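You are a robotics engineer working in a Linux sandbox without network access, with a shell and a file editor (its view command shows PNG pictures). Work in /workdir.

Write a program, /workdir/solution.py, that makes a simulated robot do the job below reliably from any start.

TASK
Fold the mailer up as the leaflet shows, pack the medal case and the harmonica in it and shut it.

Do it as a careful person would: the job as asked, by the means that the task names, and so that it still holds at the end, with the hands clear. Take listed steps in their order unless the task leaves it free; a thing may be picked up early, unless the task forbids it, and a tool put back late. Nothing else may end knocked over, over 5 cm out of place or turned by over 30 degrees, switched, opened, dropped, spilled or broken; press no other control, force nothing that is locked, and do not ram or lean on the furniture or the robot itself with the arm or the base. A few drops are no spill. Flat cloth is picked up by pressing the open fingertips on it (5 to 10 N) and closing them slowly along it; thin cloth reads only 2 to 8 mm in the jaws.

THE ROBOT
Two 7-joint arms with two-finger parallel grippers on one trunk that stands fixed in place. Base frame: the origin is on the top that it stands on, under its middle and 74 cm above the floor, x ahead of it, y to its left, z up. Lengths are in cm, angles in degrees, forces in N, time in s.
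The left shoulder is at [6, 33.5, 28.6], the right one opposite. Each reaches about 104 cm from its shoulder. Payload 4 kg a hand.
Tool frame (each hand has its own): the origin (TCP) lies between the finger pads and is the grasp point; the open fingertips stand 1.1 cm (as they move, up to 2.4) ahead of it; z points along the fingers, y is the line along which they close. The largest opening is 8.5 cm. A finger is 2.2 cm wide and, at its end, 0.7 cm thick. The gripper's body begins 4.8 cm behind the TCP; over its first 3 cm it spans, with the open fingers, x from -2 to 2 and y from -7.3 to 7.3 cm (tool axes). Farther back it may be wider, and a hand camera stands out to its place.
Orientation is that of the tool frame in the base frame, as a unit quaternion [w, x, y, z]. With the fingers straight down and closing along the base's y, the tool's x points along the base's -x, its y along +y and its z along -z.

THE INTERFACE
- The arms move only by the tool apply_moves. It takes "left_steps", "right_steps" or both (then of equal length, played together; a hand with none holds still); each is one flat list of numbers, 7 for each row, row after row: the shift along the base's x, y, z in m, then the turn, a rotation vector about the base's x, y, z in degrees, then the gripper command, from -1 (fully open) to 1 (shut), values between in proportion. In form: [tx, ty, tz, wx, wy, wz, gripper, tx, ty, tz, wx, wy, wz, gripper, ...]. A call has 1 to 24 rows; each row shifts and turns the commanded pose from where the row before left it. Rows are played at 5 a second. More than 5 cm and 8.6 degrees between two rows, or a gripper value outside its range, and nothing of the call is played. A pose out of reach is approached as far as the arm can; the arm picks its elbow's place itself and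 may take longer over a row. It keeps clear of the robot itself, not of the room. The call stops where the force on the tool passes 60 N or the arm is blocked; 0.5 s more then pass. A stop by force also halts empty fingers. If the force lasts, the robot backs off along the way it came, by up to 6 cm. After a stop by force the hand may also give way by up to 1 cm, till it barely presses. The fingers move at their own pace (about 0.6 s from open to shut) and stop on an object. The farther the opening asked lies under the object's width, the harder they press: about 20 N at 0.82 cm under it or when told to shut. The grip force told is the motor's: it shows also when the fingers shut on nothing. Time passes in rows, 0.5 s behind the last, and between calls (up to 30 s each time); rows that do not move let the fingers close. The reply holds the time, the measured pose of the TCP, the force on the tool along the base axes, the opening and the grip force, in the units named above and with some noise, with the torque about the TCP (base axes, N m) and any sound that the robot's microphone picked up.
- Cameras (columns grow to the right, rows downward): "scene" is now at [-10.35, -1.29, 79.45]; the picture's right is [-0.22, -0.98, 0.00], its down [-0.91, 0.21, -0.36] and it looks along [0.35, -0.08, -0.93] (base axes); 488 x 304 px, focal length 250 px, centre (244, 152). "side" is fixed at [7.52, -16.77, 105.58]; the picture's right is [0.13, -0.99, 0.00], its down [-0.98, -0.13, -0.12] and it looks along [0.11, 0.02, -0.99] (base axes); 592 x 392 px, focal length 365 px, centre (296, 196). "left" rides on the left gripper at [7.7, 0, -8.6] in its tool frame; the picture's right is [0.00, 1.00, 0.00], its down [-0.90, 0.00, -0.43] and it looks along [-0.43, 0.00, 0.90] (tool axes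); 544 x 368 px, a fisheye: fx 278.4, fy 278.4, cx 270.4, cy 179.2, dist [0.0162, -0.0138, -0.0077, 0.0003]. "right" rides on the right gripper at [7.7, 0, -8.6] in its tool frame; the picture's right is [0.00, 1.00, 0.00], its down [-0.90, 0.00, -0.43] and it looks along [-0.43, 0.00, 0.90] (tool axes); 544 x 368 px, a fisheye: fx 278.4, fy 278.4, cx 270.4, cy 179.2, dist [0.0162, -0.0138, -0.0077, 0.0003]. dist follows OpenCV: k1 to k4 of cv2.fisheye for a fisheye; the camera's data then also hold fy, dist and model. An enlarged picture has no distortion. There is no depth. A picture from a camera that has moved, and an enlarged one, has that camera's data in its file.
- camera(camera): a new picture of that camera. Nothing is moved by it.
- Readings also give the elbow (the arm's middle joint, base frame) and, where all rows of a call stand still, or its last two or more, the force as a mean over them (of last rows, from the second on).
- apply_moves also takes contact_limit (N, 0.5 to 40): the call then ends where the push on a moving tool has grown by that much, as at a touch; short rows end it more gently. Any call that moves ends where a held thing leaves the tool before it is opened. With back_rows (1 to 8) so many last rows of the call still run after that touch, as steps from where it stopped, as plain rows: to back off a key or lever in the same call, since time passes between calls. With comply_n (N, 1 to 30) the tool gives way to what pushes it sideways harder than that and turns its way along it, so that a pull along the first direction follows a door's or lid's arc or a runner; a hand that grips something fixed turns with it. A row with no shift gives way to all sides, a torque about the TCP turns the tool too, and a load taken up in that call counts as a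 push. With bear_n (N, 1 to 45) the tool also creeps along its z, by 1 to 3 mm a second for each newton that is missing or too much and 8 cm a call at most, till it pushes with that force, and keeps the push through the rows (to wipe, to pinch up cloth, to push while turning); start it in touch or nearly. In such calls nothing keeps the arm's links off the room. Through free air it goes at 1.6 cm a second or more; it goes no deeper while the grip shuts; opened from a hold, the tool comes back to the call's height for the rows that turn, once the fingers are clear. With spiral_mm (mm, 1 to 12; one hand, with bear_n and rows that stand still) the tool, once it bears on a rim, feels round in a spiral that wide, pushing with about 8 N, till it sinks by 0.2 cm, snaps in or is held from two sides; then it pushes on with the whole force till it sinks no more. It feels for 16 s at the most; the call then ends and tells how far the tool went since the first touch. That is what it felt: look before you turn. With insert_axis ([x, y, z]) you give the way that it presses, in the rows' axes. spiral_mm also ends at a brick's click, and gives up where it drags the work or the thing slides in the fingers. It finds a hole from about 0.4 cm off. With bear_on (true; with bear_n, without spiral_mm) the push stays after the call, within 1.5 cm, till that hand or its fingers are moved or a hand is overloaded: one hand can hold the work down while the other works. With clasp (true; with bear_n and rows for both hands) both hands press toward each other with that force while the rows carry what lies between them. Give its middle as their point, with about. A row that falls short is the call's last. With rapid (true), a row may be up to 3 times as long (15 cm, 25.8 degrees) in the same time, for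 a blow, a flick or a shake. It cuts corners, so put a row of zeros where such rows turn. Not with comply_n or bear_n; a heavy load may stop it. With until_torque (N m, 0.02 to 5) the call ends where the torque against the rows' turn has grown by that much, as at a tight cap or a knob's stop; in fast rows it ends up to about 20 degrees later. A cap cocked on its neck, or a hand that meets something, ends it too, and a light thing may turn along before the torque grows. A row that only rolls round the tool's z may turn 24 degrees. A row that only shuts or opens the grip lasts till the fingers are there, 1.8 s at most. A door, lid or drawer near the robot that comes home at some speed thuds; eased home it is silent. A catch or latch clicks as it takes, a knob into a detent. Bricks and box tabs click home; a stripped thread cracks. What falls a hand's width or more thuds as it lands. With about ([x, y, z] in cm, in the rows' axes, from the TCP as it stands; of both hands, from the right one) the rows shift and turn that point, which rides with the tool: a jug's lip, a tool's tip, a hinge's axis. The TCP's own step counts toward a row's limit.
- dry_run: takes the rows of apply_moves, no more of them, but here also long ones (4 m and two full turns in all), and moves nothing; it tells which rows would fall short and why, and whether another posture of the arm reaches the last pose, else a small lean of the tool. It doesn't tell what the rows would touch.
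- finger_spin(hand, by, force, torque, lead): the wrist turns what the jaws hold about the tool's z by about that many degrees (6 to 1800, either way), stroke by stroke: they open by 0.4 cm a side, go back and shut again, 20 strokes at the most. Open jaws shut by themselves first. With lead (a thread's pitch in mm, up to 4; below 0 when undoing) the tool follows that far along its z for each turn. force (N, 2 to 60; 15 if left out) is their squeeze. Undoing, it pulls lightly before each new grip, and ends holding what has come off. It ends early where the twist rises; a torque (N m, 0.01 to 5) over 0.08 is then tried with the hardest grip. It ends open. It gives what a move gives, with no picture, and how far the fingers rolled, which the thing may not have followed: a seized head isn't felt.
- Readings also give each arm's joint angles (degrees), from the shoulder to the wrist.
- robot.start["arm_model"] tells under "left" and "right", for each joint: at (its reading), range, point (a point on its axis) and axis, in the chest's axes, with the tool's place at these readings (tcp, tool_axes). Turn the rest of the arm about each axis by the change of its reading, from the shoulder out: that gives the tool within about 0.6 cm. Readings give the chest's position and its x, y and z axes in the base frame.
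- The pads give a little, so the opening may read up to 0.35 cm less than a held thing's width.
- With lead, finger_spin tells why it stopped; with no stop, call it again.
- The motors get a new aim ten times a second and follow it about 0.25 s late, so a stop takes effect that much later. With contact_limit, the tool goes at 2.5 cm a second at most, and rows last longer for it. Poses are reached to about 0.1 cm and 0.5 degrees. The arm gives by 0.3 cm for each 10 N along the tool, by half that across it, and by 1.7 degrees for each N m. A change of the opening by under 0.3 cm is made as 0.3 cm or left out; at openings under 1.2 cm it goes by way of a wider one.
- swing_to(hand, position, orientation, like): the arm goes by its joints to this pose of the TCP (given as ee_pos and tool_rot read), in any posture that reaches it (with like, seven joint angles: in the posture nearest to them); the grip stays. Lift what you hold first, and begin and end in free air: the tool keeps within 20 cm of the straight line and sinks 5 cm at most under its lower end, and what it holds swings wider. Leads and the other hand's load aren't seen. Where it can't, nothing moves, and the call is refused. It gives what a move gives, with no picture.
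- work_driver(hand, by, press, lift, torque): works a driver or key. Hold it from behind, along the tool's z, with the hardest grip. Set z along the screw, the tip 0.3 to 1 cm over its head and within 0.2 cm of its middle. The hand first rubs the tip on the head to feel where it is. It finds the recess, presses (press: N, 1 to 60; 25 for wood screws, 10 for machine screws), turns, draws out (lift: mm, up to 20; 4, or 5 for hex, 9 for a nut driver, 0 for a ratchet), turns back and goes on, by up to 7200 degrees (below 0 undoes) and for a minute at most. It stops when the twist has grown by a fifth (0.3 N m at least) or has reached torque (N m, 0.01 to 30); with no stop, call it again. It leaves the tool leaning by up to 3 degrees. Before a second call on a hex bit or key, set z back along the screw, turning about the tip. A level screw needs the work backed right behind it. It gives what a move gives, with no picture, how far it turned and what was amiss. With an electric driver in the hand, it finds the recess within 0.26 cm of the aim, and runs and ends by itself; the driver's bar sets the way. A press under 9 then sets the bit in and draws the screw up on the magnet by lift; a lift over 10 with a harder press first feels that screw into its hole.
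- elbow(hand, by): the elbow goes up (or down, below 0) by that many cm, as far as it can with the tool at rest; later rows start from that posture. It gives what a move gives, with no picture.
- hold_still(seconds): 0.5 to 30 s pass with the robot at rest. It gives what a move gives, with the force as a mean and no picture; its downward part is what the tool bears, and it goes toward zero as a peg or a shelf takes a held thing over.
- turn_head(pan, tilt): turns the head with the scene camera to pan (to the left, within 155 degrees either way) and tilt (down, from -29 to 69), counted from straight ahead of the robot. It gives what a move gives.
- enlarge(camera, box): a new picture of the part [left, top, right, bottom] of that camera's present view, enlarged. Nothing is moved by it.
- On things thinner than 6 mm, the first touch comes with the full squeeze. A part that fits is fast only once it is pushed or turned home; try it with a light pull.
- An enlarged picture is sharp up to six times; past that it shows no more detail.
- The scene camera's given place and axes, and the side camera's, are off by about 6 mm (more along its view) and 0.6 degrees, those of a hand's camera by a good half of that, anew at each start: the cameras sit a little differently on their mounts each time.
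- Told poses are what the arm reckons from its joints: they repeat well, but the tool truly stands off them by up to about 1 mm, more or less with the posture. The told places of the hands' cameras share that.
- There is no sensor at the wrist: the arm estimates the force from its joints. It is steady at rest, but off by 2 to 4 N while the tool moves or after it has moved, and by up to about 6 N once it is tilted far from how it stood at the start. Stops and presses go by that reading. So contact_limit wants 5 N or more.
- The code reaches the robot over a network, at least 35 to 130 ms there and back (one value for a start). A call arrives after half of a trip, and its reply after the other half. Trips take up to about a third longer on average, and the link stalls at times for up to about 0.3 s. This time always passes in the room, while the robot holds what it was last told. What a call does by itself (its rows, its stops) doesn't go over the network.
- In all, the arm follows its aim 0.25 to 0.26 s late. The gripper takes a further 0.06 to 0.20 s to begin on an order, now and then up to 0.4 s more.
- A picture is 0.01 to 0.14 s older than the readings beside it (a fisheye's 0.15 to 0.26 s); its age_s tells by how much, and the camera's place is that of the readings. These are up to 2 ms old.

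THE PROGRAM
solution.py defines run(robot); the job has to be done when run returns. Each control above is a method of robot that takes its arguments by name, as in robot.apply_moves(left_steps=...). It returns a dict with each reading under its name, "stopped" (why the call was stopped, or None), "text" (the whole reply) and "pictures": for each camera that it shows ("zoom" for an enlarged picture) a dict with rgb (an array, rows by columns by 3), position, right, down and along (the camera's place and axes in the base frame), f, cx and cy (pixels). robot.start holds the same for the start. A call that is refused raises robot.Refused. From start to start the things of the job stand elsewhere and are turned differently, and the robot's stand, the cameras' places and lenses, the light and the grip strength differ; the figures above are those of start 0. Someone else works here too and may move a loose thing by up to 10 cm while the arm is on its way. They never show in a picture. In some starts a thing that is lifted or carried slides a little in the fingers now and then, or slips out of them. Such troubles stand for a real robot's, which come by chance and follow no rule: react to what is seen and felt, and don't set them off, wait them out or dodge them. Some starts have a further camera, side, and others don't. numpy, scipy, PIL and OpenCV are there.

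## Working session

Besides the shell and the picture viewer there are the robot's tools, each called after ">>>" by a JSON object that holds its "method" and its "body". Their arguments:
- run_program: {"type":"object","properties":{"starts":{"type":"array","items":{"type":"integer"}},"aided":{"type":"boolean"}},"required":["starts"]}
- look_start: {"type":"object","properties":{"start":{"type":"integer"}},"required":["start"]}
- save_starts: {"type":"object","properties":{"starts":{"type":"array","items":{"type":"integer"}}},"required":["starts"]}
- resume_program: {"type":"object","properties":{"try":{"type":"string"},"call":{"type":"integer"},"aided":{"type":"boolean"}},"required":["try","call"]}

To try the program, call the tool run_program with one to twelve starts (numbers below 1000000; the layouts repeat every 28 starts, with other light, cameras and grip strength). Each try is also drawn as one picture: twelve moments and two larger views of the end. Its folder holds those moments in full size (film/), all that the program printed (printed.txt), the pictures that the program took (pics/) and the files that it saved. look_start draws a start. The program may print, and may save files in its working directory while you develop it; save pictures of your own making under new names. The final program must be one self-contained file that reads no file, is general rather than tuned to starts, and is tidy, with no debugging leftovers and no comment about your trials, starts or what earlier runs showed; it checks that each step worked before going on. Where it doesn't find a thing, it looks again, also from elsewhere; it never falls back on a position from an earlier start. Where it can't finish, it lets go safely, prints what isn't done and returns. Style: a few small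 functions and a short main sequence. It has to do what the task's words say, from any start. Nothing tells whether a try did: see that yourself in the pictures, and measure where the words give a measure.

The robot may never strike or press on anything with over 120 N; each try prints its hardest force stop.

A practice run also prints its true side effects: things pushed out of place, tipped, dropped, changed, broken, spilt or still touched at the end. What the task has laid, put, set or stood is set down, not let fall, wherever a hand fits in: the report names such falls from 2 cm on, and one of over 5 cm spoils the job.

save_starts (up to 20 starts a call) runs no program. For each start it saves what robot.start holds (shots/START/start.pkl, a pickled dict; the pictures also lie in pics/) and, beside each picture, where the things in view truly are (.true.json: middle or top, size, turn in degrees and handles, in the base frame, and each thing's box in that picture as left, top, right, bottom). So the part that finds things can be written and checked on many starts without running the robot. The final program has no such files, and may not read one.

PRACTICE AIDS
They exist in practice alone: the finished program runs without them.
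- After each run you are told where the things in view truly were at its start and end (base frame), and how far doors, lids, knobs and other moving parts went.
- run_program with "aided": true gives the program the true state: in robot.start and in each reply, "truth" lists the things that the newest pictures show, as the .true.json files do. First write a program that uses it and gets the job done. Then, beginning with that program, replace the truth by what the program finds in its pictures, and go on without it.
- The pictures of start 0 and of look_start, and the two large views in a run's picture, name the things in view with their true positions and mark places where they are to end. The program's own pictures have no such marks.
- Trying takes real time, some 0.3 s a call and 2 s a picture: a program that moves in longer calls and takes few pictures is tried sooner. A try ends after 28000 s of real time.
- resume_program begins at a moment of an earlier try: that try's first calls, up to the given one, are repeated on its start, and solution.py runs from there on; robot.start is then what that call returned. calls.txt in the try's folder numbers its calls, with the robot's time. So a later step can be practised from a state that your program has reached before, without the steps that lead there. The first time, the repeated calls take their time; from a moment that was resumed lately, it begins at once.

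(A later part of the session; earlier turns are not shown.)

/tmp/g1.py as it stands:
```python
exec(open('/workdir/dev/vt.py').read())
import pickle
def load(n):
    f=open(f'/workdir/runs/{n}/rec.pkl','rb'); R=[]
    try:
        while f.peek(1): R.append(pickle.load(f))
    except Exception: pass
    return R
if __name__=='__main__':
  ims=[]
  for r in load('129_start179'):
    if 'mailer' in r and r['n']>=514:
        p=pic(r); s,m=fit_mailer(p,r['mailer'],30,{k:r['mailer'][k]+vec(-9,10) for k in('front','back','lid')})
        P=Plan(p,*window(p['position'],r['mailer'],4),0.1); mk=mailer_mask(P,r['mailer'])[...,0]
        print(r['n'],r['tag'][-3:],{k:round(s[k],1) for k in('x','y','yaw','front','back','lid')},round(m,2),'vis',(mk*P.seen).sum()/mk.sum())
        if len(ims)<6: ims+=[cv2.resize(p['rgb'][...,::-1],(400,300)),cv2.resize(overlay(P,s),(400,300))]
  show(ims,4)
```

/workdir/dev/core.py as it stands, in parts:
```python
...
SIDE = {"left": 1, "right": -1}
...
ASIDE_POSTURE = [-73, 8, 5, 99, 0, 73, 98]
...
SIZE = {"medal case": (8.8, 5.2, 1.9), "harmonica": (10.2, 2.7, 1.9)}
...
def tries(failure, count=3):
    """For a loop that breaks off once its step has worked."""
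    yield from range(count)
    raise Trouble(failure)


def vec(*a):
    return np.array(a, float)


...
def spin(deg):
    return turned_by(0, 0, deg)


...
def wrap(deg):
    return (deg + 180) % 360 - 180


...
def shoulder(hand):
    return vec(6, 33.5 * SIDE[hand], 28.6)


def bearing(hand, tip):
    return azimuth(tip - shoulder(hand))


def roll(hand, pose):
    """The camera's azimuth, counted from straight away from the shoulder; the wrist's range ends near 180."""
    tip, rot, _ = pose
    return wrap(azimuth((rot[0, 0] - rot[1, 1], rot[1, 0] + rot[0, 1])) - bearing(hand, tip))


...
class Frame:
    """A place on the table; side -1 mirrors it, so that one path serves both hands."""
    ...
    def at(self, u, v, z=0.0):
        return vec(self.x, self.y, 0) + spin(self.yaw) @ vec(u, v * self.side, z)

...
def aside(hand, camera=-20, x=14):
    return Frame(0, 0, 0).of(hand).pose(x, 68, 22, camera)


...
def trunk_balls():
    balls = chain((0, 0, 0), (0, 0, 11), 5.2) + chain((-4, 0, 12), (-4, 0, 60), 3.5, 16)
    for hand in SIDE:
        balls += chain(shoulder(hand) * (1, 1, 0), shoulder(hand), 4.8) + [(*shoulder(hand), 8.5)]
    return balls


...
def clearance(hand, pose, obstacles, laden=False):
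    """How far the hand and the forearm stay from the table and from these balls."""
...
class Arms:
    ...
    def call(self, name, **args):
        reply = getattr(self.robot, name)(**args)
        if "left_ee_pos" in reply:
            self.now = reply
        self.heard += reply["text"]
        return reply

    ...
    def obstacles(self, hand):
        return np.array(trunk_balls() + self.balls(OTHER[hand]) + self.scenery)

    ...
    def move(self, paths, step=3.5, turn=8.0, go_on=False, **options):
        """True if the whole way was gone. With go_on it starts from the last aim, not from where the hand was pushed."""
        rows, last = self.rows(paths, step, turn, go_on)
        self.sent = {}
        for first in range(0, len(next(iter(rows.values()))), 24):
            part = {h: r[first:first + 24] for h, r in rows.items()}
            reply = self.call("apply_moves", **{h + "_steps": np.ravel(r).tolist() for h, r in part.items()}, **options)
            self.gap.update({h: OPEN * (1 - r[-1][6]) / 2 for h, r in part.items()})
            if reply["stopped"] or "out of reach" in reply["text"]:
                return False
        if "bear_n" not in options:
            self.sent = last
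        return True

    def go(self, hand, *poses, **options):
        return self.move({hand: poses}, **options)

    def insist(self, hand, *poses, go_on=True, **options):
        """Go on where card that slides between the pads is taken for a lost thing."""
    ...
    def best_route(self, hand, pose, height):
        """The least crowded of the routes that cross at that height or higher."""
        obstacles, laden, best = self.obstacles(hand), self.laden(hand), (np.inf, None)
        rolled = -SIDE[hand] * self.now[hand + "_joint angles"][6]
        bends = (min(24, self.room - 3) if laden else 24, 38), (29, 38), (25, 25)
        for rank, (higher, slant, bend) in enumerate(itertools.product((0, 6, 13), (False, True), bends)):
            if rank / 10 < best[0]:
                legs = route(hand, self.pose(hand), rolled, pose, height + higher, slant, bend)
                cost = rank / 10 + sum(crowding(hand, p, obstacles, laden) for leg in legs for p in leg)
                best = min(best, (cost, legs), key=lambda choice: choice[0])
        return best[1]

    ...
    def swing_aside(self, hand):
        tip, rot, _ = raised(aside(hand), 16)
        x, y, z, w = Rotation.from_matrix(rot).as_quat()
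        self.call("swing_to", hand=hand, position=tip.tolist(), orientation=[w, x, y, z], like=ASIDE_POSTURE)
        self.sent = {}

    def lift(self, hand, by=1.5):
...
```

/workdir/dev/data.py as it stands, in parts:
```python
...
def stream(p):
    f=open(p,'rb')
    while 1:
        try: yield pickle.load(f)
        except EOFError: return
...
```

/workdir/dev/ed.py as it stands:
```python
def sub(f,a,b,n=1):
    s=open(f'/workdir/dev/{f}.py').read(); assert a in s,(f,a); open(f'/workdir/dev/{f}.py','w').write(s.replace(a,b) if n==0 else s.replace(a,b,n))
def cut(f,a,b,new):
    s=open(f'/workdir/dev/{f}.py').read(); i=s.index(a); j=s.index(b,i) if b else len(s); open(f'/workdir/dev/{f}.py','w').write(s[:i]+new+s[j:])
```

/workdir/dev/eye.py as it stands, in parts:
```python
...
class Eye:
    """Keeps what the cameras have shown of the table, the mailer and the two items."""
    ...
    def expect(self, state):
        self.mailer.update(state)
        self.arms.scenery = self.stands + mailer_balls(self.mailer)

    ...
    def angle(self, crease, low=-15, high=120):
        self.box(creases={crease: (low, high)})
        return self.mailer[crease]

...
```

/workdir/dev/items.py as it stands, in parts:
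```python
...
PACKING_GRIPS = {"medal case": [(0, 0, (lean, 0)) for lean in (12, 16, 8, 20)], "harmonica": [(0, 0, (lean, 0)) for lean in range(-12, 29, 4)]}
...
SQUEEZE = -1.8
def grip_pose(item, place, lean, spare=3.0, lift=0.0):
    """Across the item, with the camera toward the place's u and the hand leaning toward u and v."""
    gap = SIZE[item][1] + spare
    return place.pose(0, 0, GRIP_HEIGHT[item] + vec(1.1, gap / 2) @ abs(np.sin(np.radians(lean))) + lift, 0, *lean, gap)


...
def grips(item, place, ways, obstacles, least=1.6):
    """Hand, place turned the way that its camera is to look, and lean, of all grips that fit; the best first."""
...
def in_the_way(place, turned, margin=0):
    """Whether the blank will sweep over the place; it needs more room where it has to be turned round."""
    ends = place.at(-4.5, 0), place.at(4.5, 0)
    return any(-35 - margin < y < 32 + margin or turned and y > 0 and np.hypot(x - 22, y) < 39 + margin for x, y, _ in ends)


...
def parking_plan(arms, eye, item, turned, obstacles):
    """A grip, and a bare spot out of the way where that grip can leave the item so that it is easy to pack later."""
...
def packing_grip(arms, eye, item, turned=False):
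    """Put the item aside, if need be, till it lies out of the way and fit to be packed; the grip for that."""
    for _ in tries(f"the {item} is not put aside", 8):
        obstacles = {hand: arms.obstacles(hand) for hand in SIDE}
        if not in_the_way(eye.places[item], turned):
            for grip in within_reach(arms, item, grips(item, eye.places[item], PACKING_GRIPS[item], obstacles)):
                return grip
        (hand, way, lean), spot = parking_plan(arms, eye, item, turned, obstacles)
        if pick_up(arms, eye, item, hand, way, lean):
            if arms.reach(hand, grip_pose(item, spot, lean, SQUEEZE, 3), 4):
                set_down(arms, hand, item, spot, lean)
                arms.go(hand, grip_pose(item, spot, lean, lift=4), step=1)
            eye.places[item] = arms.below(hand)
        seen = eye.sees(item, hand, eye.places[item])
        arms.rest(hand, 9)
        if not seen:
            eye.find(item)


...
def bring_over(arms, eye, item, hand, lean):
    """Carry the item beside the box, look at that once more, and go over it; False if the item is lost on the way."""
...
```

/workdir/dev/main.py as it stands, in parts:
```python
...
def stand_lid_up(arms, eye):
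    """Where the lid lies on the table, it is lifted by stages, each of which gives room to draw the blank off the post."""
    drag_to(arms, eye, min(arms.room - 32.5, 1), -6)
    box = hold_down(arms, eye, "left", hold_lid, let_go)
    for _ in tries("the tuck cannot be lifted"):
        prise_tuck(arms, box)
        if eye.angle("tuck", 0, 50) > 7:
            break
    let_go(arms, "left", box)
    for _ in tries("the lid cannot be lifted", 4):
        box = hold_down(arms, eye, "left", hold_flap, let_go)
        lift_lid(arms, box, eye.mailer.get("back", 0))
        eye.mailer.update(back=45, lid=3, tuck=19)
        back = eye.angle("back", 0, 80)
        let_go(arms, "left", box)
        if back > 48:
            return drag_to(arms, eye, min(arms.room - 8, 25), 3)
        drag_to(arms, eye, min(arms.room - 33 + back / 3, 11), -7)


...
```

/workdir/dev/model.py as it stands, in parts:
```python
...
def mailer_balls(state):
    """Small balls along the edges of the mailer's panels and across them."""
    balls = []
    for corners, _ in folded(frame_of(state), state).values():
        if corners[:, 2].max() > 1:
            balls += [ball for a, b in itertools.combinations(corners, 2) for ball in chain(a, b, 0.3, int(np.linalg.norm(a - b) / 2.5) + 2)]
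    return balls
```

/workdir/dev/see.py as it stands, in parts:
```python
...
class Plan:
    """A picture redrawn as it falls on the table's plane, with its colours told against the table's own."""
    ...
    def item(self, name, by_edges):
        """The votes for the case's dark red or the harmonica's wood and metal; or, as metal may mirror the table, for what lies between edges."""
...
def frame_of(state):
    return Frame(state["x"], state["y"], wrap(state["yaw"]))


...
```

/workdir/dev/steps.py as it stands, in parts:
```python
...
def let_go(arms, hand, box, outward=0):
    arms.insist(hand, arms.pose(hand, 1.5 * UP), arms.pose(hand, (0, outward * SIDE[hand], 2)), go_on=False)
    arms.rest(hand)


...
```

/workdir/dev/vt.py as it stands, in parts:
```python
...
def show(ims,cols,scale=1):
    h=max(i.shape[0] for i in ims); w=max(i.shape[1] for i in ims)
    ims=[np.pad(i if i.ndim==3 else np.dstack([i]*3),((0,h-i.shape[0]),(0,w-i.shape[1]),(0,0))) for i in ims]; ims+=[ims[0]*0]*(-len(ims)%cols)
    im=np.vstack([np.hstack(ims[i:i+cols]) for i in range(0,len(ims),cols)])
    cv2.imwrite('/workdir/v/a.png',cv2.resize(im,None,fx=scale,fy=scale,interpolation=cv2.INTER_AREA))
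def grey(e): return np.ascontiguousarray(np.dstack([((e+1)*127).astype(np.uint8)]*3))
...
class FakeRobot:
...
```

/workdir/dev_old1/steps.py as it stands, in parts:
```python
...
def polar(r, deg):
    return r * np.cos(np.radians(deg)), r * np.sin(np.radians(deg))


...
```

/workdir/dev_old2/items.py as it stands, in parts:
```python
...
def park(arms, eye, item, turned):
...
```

View /workdir/runs/131_start1013/film.png

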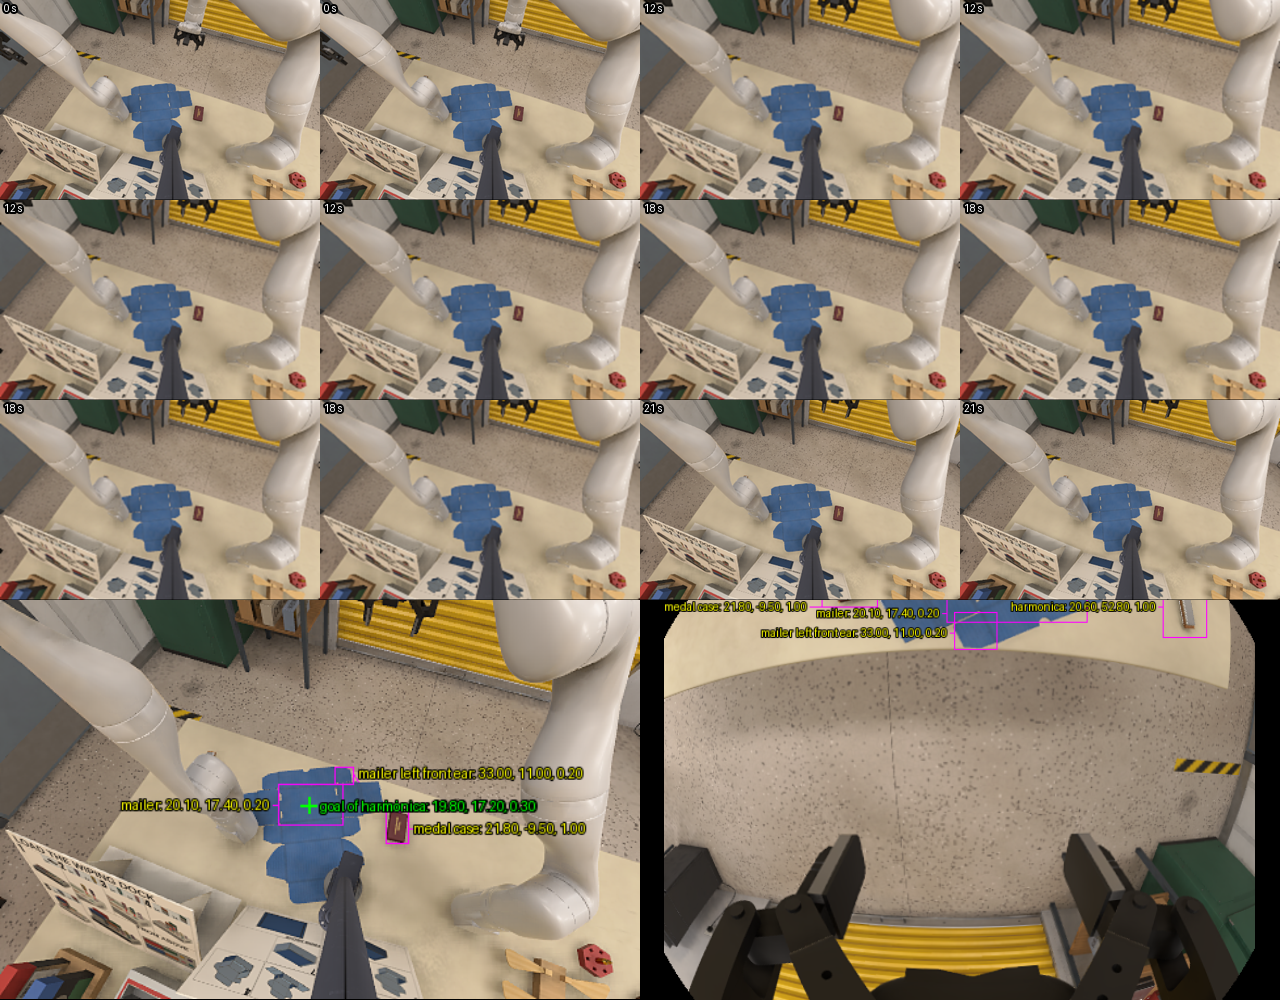

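View /workdir/runs/131_start1014/film.png

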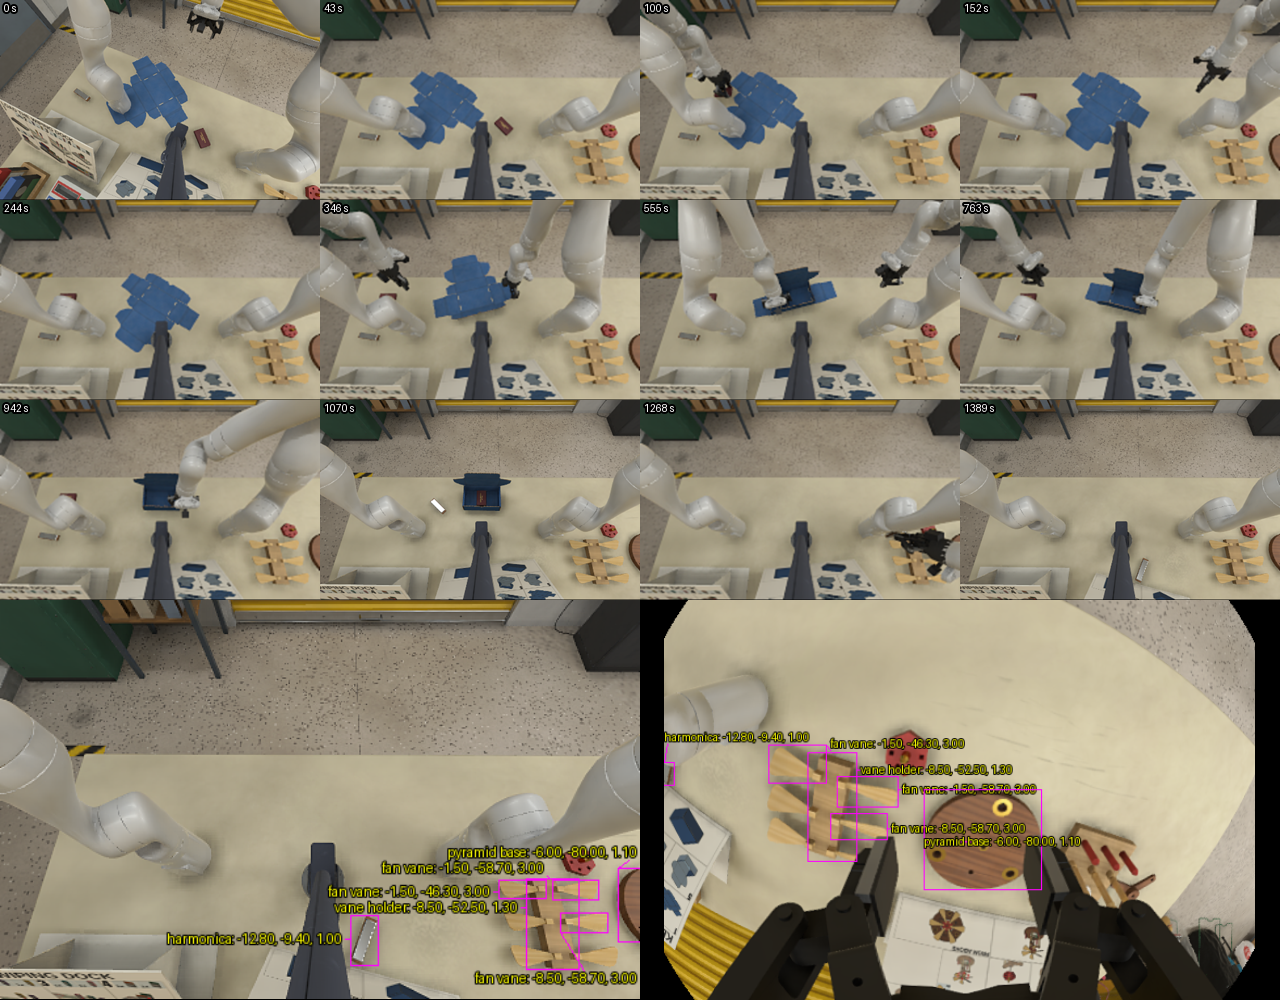

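```bash
cd /workdir; cat > /tmp/g7.py <<'E'
import sys,cv2,json,numpy as np
d=sys.argv[1]; ims=[]
for n in sys.argv[2:]:
    import glob
    f=glob.glob(f'{d}/pics/{n}_*.png')[0]; im=cv2.imread(f); j=json.load(open(f[:-3]+'json')); print(n,np.round(j['position'],1),np.round(j['along'],2))
    s=min(400/im.shape[1],300/im.shape[0]); im=cv2.resize(im,None,fx=s,fy=s,interpolation=cv2.INTER_AREA); im=np.pad(im,((0,300-im.shape[0]),(0,400-im.shape[1]),(0,0))); cv2.putText(im,n,(3,18),0,.6,(0,200,255),2); ims.append(im)
ims+=[ims[0]*0]*(-len(ims)%4); cv2.imwrite('/workdir/v/a.png',np.vstack([np.hstack(ims[i:i+4]) for i in range(0,len(ims),4)]))
E
python3 /tmp/g7.py runs/131_start1014 427 467 468 477 494 503 508 510; python3 -c "
import json
for h in('left','right'): print(json.load(open(f'/workdir/runs/131_start1013/pics/000_{h}.json'))['position'])"; ls runs/131_start1014/film
```

```text
427 [-10.2   0.   79.5] [ 0.36  0.   -0.93]
467 [-10.2   0.   79.5] [ 0.36  0.   -0.93]
468 [-10.2   0.   79.5] [ 0.36  0.   -0.93]
477 [22.  27.4 16.2] [-0.2  -0.22 -0.95]
494 [ 23.1 -38.7  16.2] [ 0.15 -0.26 -0.96]
503 [ 23.6 -39.   16.3] [ 0.15 -0.26 -0.95]
508 [-10.2   0.   79.5] [ 0.36  0.   -0.93]
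510 [-10.2   0.   79.5] [ 0.36  0.   -0.93]
[-1.23, 80.01, 35.49]
[37.54, 8.57, 33.43]
00_0s.png
01_43s.png
02_100s.png
03_152s.png
04_244s.png
05_346s.png
06_555s.png
07_763s.png
08_942s.png
09_1070s.png
10_1268s.png
11_1389s.png
```

View /workdir/v/a.png

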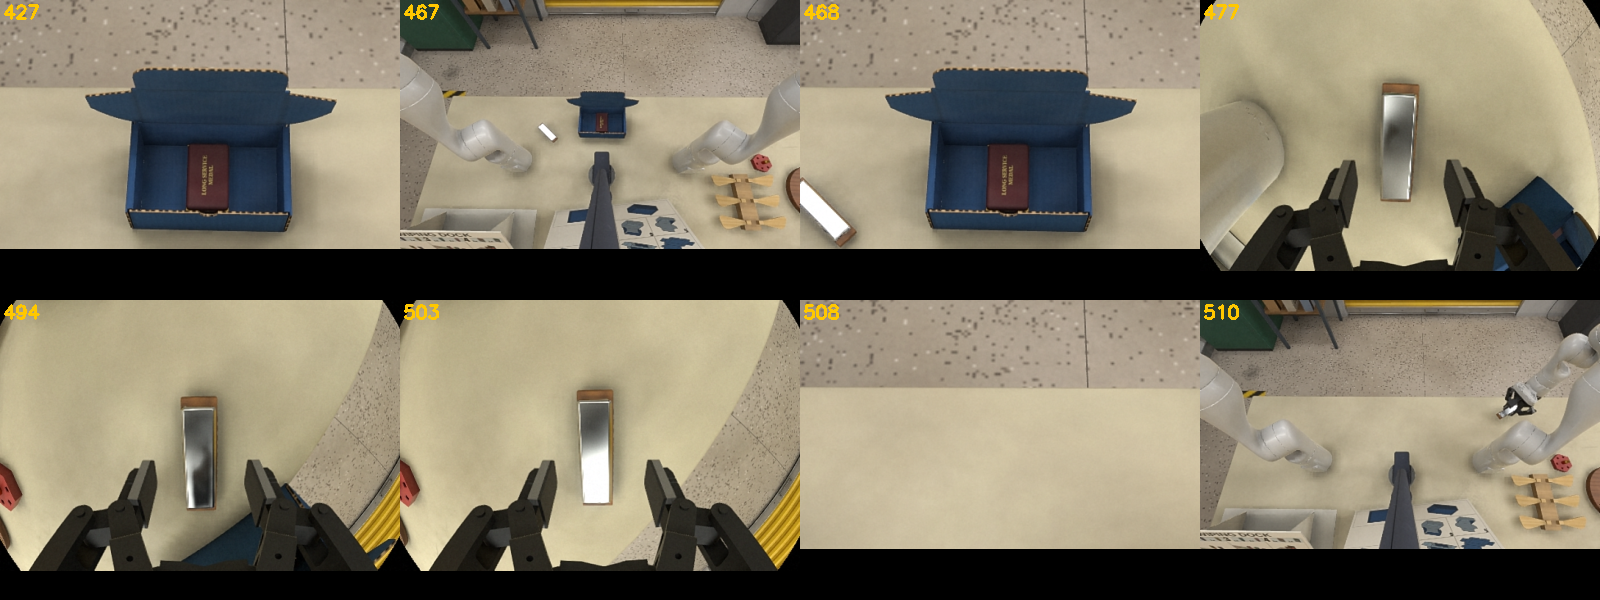

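```bash
cd /workdir; cp v/a.png v/b.png; python3 /tmp/g7.py runs/131_start1017 221 239 244 257 258 259 264 277 289 319 320 325 337 343 344 349 361 367 384 390 >/dev/null; awk '$1>165{printf "%s:%s:%s ",$1,$2,substr($4,1,3)}' runs/131_start1017/calls.txt
```

```text
166:385.9:app 167:386.1:enl 168:391.2:app 169:396.2:app 170:397.1:elb 171:401.6:app 172:401.7:enl 173:412.2:app 174:413.1:elb 175:418.1:app 176:420.0:app 177:423.5:app 178:424.3:app 179:425.1:app 180:429.8:app 181:430.8:elb 182:435.0:app 183:435.1:enl 184:439.3:enl 185:447.1:app 186:448.0:elb 187:451.6:app 188:452.5:elb 189:454.8:app 190:456.6:app 191:458.0:app 192:458.9:app 193:459.9:app 194:462.4:app 195:463.3:elb 196:466.8:app 197:467.7:elb 198:471.1:app 199:471.2:enl 200:474.6:enl 201:482.1:app 202:483.0:elb 203:487.6:app 204:489.4:app 205:489.5:enl 206:496.1:app 207:497.0:elb 208:500.6:app 209:505.3:app 210:509.3:app 211:517.9:hol 212:522.0:app 213:525.6:app 214:526.6:elb 215:530.1:app 216:530.3:enl 217:536.6:enl 218:542.8:cam 219:553.4:app 220:557.9:app 221:559.9:elb 222:563.9:app 223:564.1:enl 224:572.2:app 225:573.1:elb 226:576.7:app 227:578.1:elb 228:580.3:app 229:582.1:app 230:585.1:app 231:586.0:app 232:591.4:app 233:592.3:elb 234:595.5:app 235:595.7:enl 236:602.4:app 237:603.4:elb 238:608.1:app 239:610.0:app 240:613.0:app 241:613.8:app 242:619.0:app 243:620.0:elb 244:623.3:app 245:623.5:enl 246:626.3:enl 247:632.0:app 248:632.9:elb 249:636.3:app 250:637.5:hol 251:637.6:cam 252:640.8:app 253:642.5:elb 254:645.7:app 255:646.8:hol 256:647.0:cam 257:650.6:app 258:651.5:elb 259:654.9:app 260:658.4:app 261:659.3:elb 262:662.8:app 263:663.9:hol 264:664.0:cam 265:667.5:app 266:669.4:elb 267:672.9:app 268:674.0:hol 269:674.1:cam 270:678.0:app 271:678.9:elb 272:682.3:app 273:682.4:enl 274:692.3:enl 275:694.2:enl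 276:700.4:app 277:701.3:elb 278:704.1:app 279:706.0:app 280:706.1:enl 281:712.8:app 282:713.7:elb 283:717.9:app 284:723.0:app 285:725.0:app 286:730.4:app 287:731.6:app 288:736.1:app 289:737.0:elb 290:739.6:app 291:739.8:enl 292:745.8:app 293:750.0:app 294:750.9:elb 295:753.3:app 296:753.5:enl 297:757.9:enl 298:765.6:app 299:766.5:elb 300:769.4:app 301:771.2:app 302:771.3:enl 303:779.6:app 304:780.5:elb 305:784.3:app 306:789.4:app 307:791.4:app 308:796.8:app 309:798.8:app 310:802.8:app 311:803.8:elb 312:806.4:app 313:806.5:enl 314:812.9:app 315:816.8:app 316:817.7:elb 317:820.1:app 318:820.3:enl 319:824.1:enl 320:831.0:app 321:831.9:elb 322:834.7:app 323:836.5:app 324:836.7:enl 325:844.8:app 326:845.7:elb 327:849.3:app 328:855.1:app 329:857.1:app 330:862.6:app 331:863.8:app 332:867.7:app 333:868.6:elb 334:871.2:app 335:871.4:enl 336:877.1:app 337:880.8:app 338:881.8:elb 339:884.4:app 340:884.5:enl 341:889.5:app 342:894.9:app 343:896.3:app 344:901.7:app 
```

View /workdir/v/a.png

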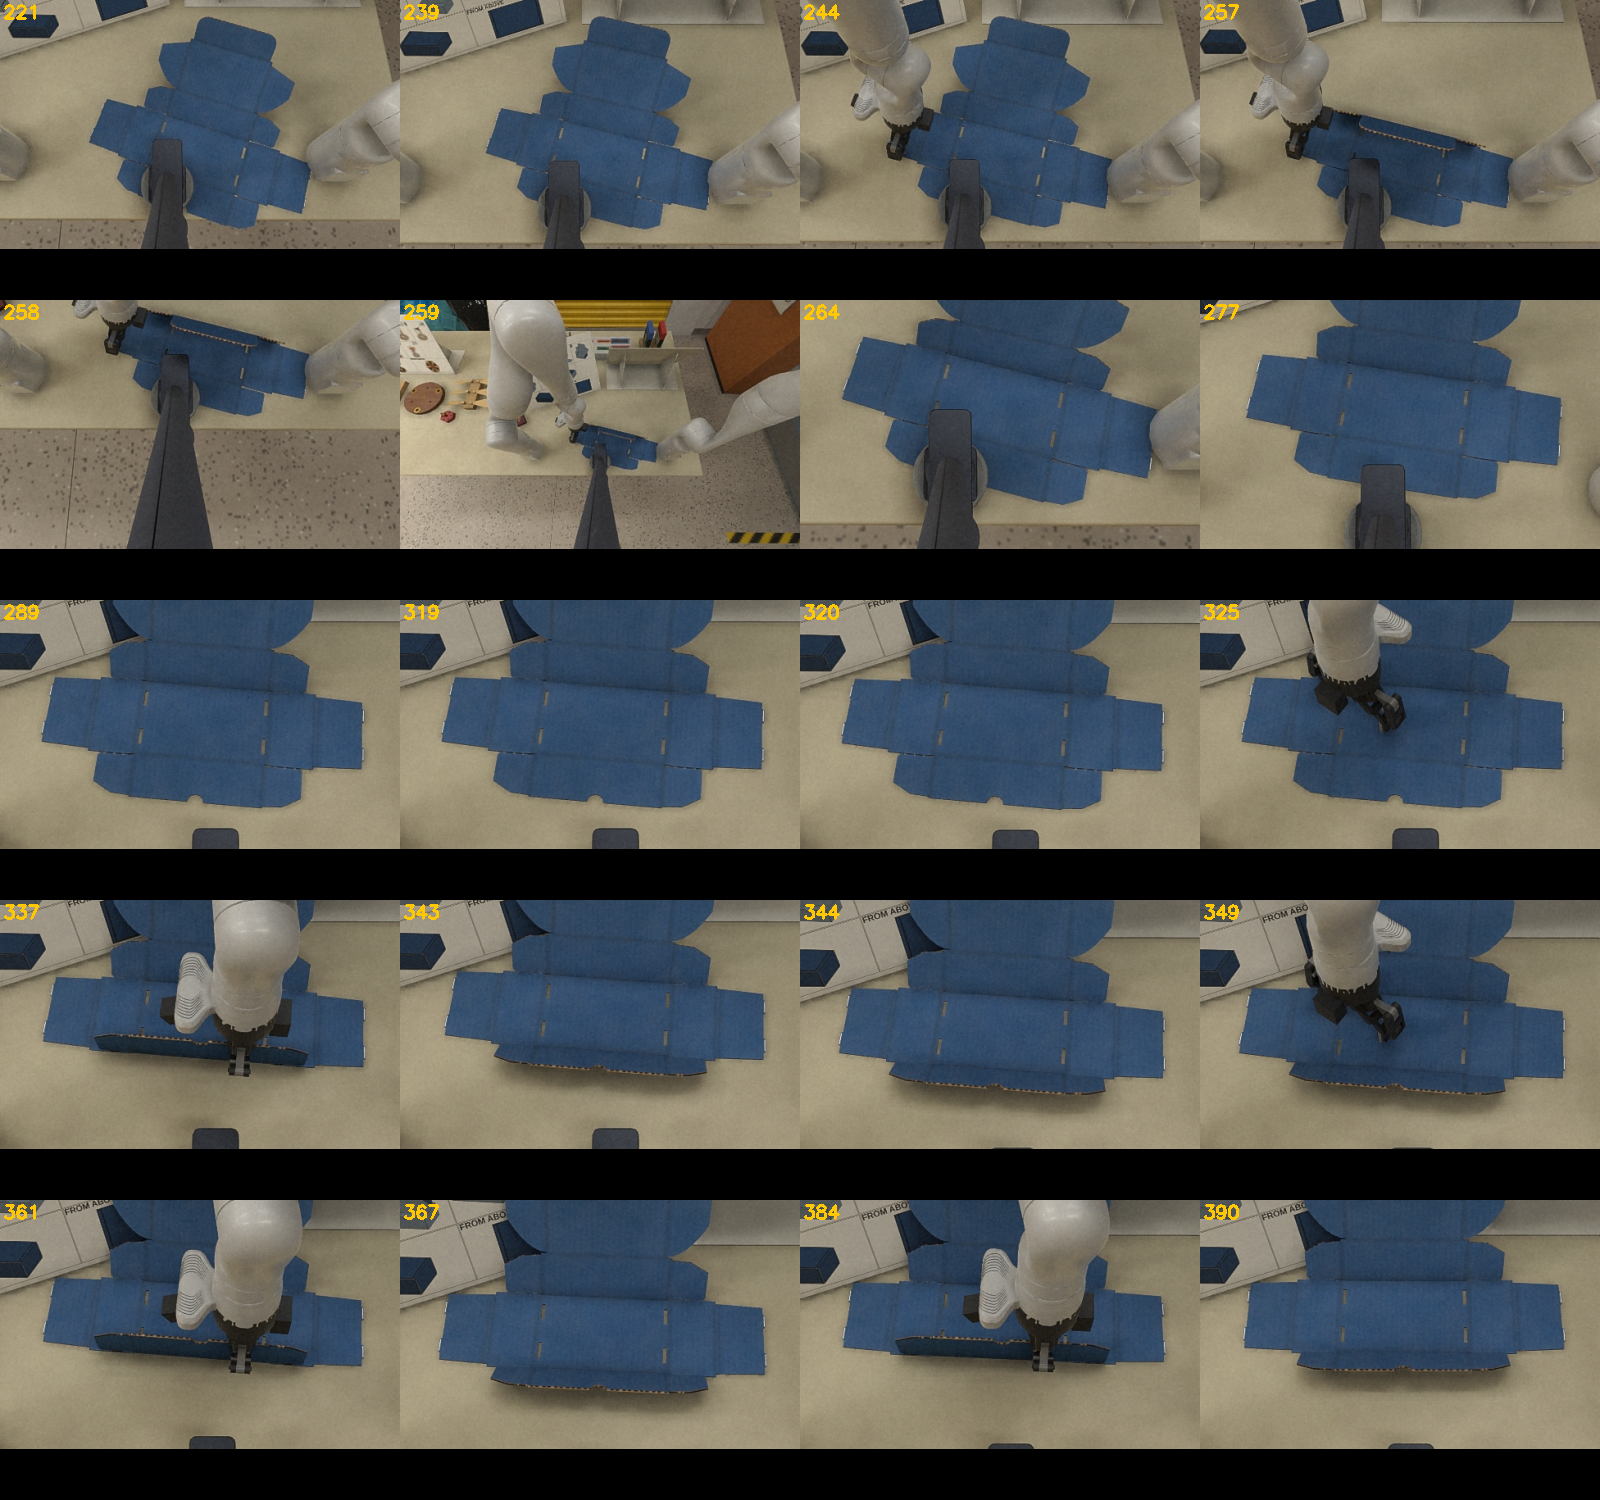

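```bash
cd /workdir; grep -h -A2 "stand_lid_up.*back=" runs/129*/log.txt runs/120*/log.txt | grep -o "\(stand_lid_up\|drag_to\).*back=.*\|BW=[0-9]*" | sed 's/x. (.*) err([^)]*)//' | tr '\n' ';' | cut -c1-1500; python3 - <<'E'
exec(open('/workdir/dev/ed.py').read())
sub('core',"itertools.product((0, 6, 13), (False, True), bends)","itertools.product((0, 6, 13, 24), (False, True), bends)")
sub('core',"""        self.call("swing_to", hand=hand, position=tip.tolist(), orientation=[w, x, y, z], like=ASIDE_POSTURE)
        self.sent = {}
""","""        self.sent = {}
        for _ in tries(f"the {hand} arm cannot swing aside", 5):
            try:
                return self.call("swing_to", hand=hand, position=tip.tolist(), orientation=[w, x, y, z], like=ASIDE_POSTURE)
            except self.robot.Refused:
                self.turn_toward(hand, tip)

    def turn_toward(self, hand, place):
        \"\"\"Turn the arm about its shoulder, by 30 degrees at most, and bring the hand to a middling reach.\"\"\"
        tip, rot, gap = self.pose(hand)
        turn = np.clip(wrap(bearing(hand, place) - bearing(hand, tip)), -30, 30)
        goal = shoulder(hand) * (1, 1, 0) + vec(*polar(40, bearing(hand, tip) + turn), 38)
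        self.go(hand, (goal, spin(turn) @ rot, gap))
        self.sent = {}
""")
sub('main',"""        eye.mailer.update(back=45, lid=3, tuck=19)
        back = eye.angle("back", 0, 80)
        let_go(arms, "left", box)
        if back > 48:
""","""        eye.expect({"back": 50, "lid": 1, "tuck": 19})
        let_go(arms, "left", box)
        back = eye.angle("back", 0, 80)
        if back > 46:
""")
sub('items',"""        if not in_the_way(eye.places[item], turned):
            for grip""","""        if "left outer" in eye.mailer or not in_the_way(eye.places[item], turned):
            for grip""")
E
cat > /tmp/g8.py <<'E'
exec(open('/tmp/g1.py').read().split("if __name__")[0])
exec(open('/workdir/dev/steps.py').read())
rng=np.random.default_rng(int(sys.argv[1]))
S={k:v for k,v in stream('/workdir/runs/129_start186/state.pkl')}; d=S[386]
r=[r for r in load('129_start186') if r['n']==383][0]
class Sim(Arms):
    def __init__(s): super().__init__(FakeRobot(r['now'])); s.P={h:aside(h) for h in SIDE}; s.held=False; s.worst=[]
    def pose(s,h,shift=(0,0,0),gap=None): return s.P[h][0]+shift,*s.P[h][1:]
    def laden(s,h): return s.held
    def can_reach(s,h,p): return True
    def reach(s,h,p,height):
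        s.now={**s.now,h+'_joint angles':[0]*6+[-SIDE[h]*roll(h,s.P[h])]}
        legs=s.best_route(h,p,height); ps=[q for l in legs for q in l]; ob=np.array(mailer_balls(d['mailer'])); tr=np.array(trunk_balls())
        s.worst.append((round(float(min(clearance(h,q,ob,s.held) for q in ps)),1),round(float(min(clearance(h,q,tr,s.held) for q in ps)),1),round(max(q[0][2] for q in ps)))); s.P[h]=p; return True
    def go(s,h,*p,**k): s.P[h]=p[-1]; return True
e=Eye(None); e.mailer=d['mailer']; e.stands=d['stands']; e.bare=S['static']['bare']; e.map=Plan.__new__(Plan); e.map.__dict__=S['static']['map']; e.box=lambda: frame_of(e.mailer)
t0=time.time()
while time.time()-t0<75:
    a=Sim(); a.room=d['room']; e.arms=a; e.expect({}); item=list(SIZE)[rng.integers(2)]
    p=Frame(rng.uniform(12,29),rng.choice([-1,1])*rng.uniform(14,34),rng.uniform(0,180)); e.places={n:Frame(21,0,0) for n in SIZE}; e.places[item]=p
    if min(abs(p.at(u,v)[1]) for u in(-5,5) for v in(-2,2))<10: continue
    ob={h:a.obstacles(h) for h in SIDE}; g=grips(item,p,PACKING_GRIPS[item],ob); what='direct'
    try:
        if g: hand,way,lean=g[0]
        else: (hand,way,lean),spot=parking_plan(a,e,item,False,ob); what=f'park({spot.x:.0f},{spot.y:.0f})'
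    except Trouble: print(item[:4],round(p.x),round(p.y),round(p.yaw),'NO PLAN'); continue
    a.reach(hand,grip_pose(item,way,lean,lift=4),9); a.P[hand]=grip_pose(item,way,lean,SQUEEZE,3); a.held=True
    if g: bring_over(a,e,item,hand,lean)
    else: a.reach(hand,grip_pose(item,spot,lean,SQUEEZE,3),4)
    cross=p.y*SIDE[hand]<0; bad=min(min(w[:2]) for w in a.worst)<.3
    print(item[:4],round(p.x),round(p.y),round(p.yaw),hand,what,'CROSS'*cross,a.worst if bad or cross else '','BAD'*bad,flush=True)
E
(python3 /tmp/g8.py 0 > /tmp/o0 2>&1 & python3 /tmp/g8.py 1 > /tmp/o1 2>&1; wait); cat /tmp/o0 /tmp/o1 | wc -l;  cat /tmp/o0 /tmp/o1 | grep -v "direct *$" | cut -c1-150 | head -70
```

```text
stand_lid_up  back=42/39;stand_lid_up  back=58/57;stand_lid_up  back=45/43;stand_lid_up  lid=32/5 back=103/105;stand_lid_up  back=44/39;stand_lid_up  back=39/38;drag_to  back=38/35 lid=-5/-0;stand_lid_up  back=55/56;stand_lid_up  back=39/38;stand_lid_up  back=54/57;stand_lid_up  back=41/39;stand_lid_up  back=57/57;stand_lid_up  back=39/38;drag_to  back=39/35;stand_lid_up  back=55/57;stand_lid_up  back=40/39;stand_lid_up  back=56/57;stand_lid_up  back=43/39;stand_lid_up  back=56/57;stand_lid_up  back=41/38;stand_lid_up  back=57/56;stand_lid_up  back=40/38;stand_lid_up  back=57/57;
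56
harm 17 15 3 right park(26,-40) CROSS [(1.9, 1.8, 34), (3.6, 1.8, 28)] 
meda 13 29 32 left park(6,54)   
meda 21 20 76 right direct CROSS [(4.0, 4.7, 33), (3.5, 4.7, 28), (1.2, 3.6, 11)] 
meda 14 -27 116 right park(28,-40)   
meda 19 34 177 left park(6,54)   
meda 23 28 70 right park(18,-58) CROSS [(9.6, 2.2, 33), (3.1, 2.2, 28)] 
harm 24 -25 56 left direct CROSS [(5.6, 3.3, 33), (3.4, 3.3, 28), (1.0, 4.7, 11)] 
harm 17 26 61 right park(28,-40) CROSS [(7.2, 1.8, 33), (3.1, 2.1, 28)] 
harm 27 -19 112 right direct  [(4.6, 6.9, 22), (1.6, 7.1, 26), (-0.7, 4.9, 17)] BAD
harm 13 21 27 right direct CROSS [(6.8, 1.1, 33), (2.1, 1.3, 27), (-0.1, 4.8, 11)] BAD
harm 26 -19 9 left direct CROSS [(1.2, 2.9, 33), (2.0, 3.0, 29), (-0.3, 4.8, 17)] BAD
harm 15 -16 104 left direct CROSS [(3.5, 3.9, 33), (0.9, 3.8, 28), (1.0, 4.7, 11)] 
harm 23 -18 170 left direct CROSS [(1.8, 3.7, 33), (1.7, 3.8, 29), (-0.1, 4.8, 11)] BAD
meda 14 -27 167 left direct CROSS [(8.9, 1.8, 33), (2.3, 2.7, 27), (1.2, 3.6, 11)] 
meda 28 -24 77 left direct CROSS [(6.7, 7.4, 33), (3.6, 5.3, 28), (1.2, 3.6, 11)] 
harm 29 33 83 left direct  [(10.6, 7.3, 22), (3.4, 5.8, 10), (-0.3, 4.8, 17)] BAD
harm 20 25 141 right direct CROSS [(4.2, 2.7, 34), (3.2, 2.6, 28), (1.0, 4.7, 11)] 
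harm 27 -34 172 right direct  [(10.8, 7.9, 22), (2.7, 5.9, 10), (0.2, 4.8, 11)] BAD
meda 16 -30 166 right park(28,-40)   
harm 21 -23 168 left direct CROSS [(3.4, 2.6, 33), (3.3, 2.6, 28), (1.0, 4.7, 11)] 
harm 24 -26 5 left direct CROSS [(5.4, 5.7, 34), (3.3, 3.9, 28), (1.0, 4.7, 11)] 
harm 12 29 92 left park(4,50)   
meda 28 17 171 left park(6,54)   
meda 19 -31 74 right park(28,-40)   
harm 12 29 97 left park(4,50)   
harm 25 -20 82 left direct CROSS [(3.7, 5.6, 33), (0.6, 3.8, 29), (0.2, 4.8, 11)] BAD
harm 19 -18 47 left direct CROSS [(3.9, 0.7, 33), (2.6, 0.7, 28), (0.7, 4.7, 11)] 
meda 17 24 177 right direct CROSS [(7.1, 2.3, 34), (3.0, 3.6, 28), (1.2, 3.6, 11)] 
harm 24 25 50 right direct CROSS [(6.0, 4.7, 33), (3.2, 3.8, 28), (1.0, 4.7, 11)] 
meda 21 24 136 right direct CROSS [(1.9, 4.9, 34), (2.9, 3.2, 28), (1.2, 3.6, 11)] 
harm 26 -18 15 left direct CROSS [(0.9, 3.2, 33), (1.8, 3.3, 29), (-0.3, 4.8, 17)] BAD
meda 27 32 85 right park(28,-44) CROSS [(10.6, 4.9, 33), (3.4, 5.0, 28)] 
harm 12 -27 130 right park(24,-40)   
meda 17 18 115 right direct CROSS [(2.6, 6.1, 34), (2.6, 4.4, 28), (1.2, 3.6, 11)] 
harm 28 17 87 right direct CROSS [(3.3, 8.8, 33), (0.5, 6.9, 27), (-0.3, 4.8, 17)] BAD
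meda 19 26 4 right direct CROSS [(7.0, 3.0, 34), (3.5, 1.9, 28), (1.2, 3.6, 11)] 
meda 16 29 38 left park(6,54)   
harm 13 31 30 left park(4,50)   
meda 17 -28 32 left direct CROSS [(6.5, 1.7, 34), (2.8, 1.8, 28), (1.2, 3.6, 11)] 
harm 12 -19 76 left direct CROSS [(7.2, 1.6, 33), (2.6, 1.9, 27), (0.2, 4.8, 11)] BAD
harm 23 -22 131 left direct CROSS [(3.2, 5.0, 33), (3.1, 3.9, 28), (0.5, 4.7, 11)] 
harm 19 31 114 right direct CROSS [(6.7, 3.0, 34), (1.9, 3.2, 27), (0.2, 4.8, 11)] BAD
meda 18 25 35 right direct CROSS [(6.9, 1.2, 33), (2.7, 1.4, 28), (1.2, 3.6, 11)] 
```

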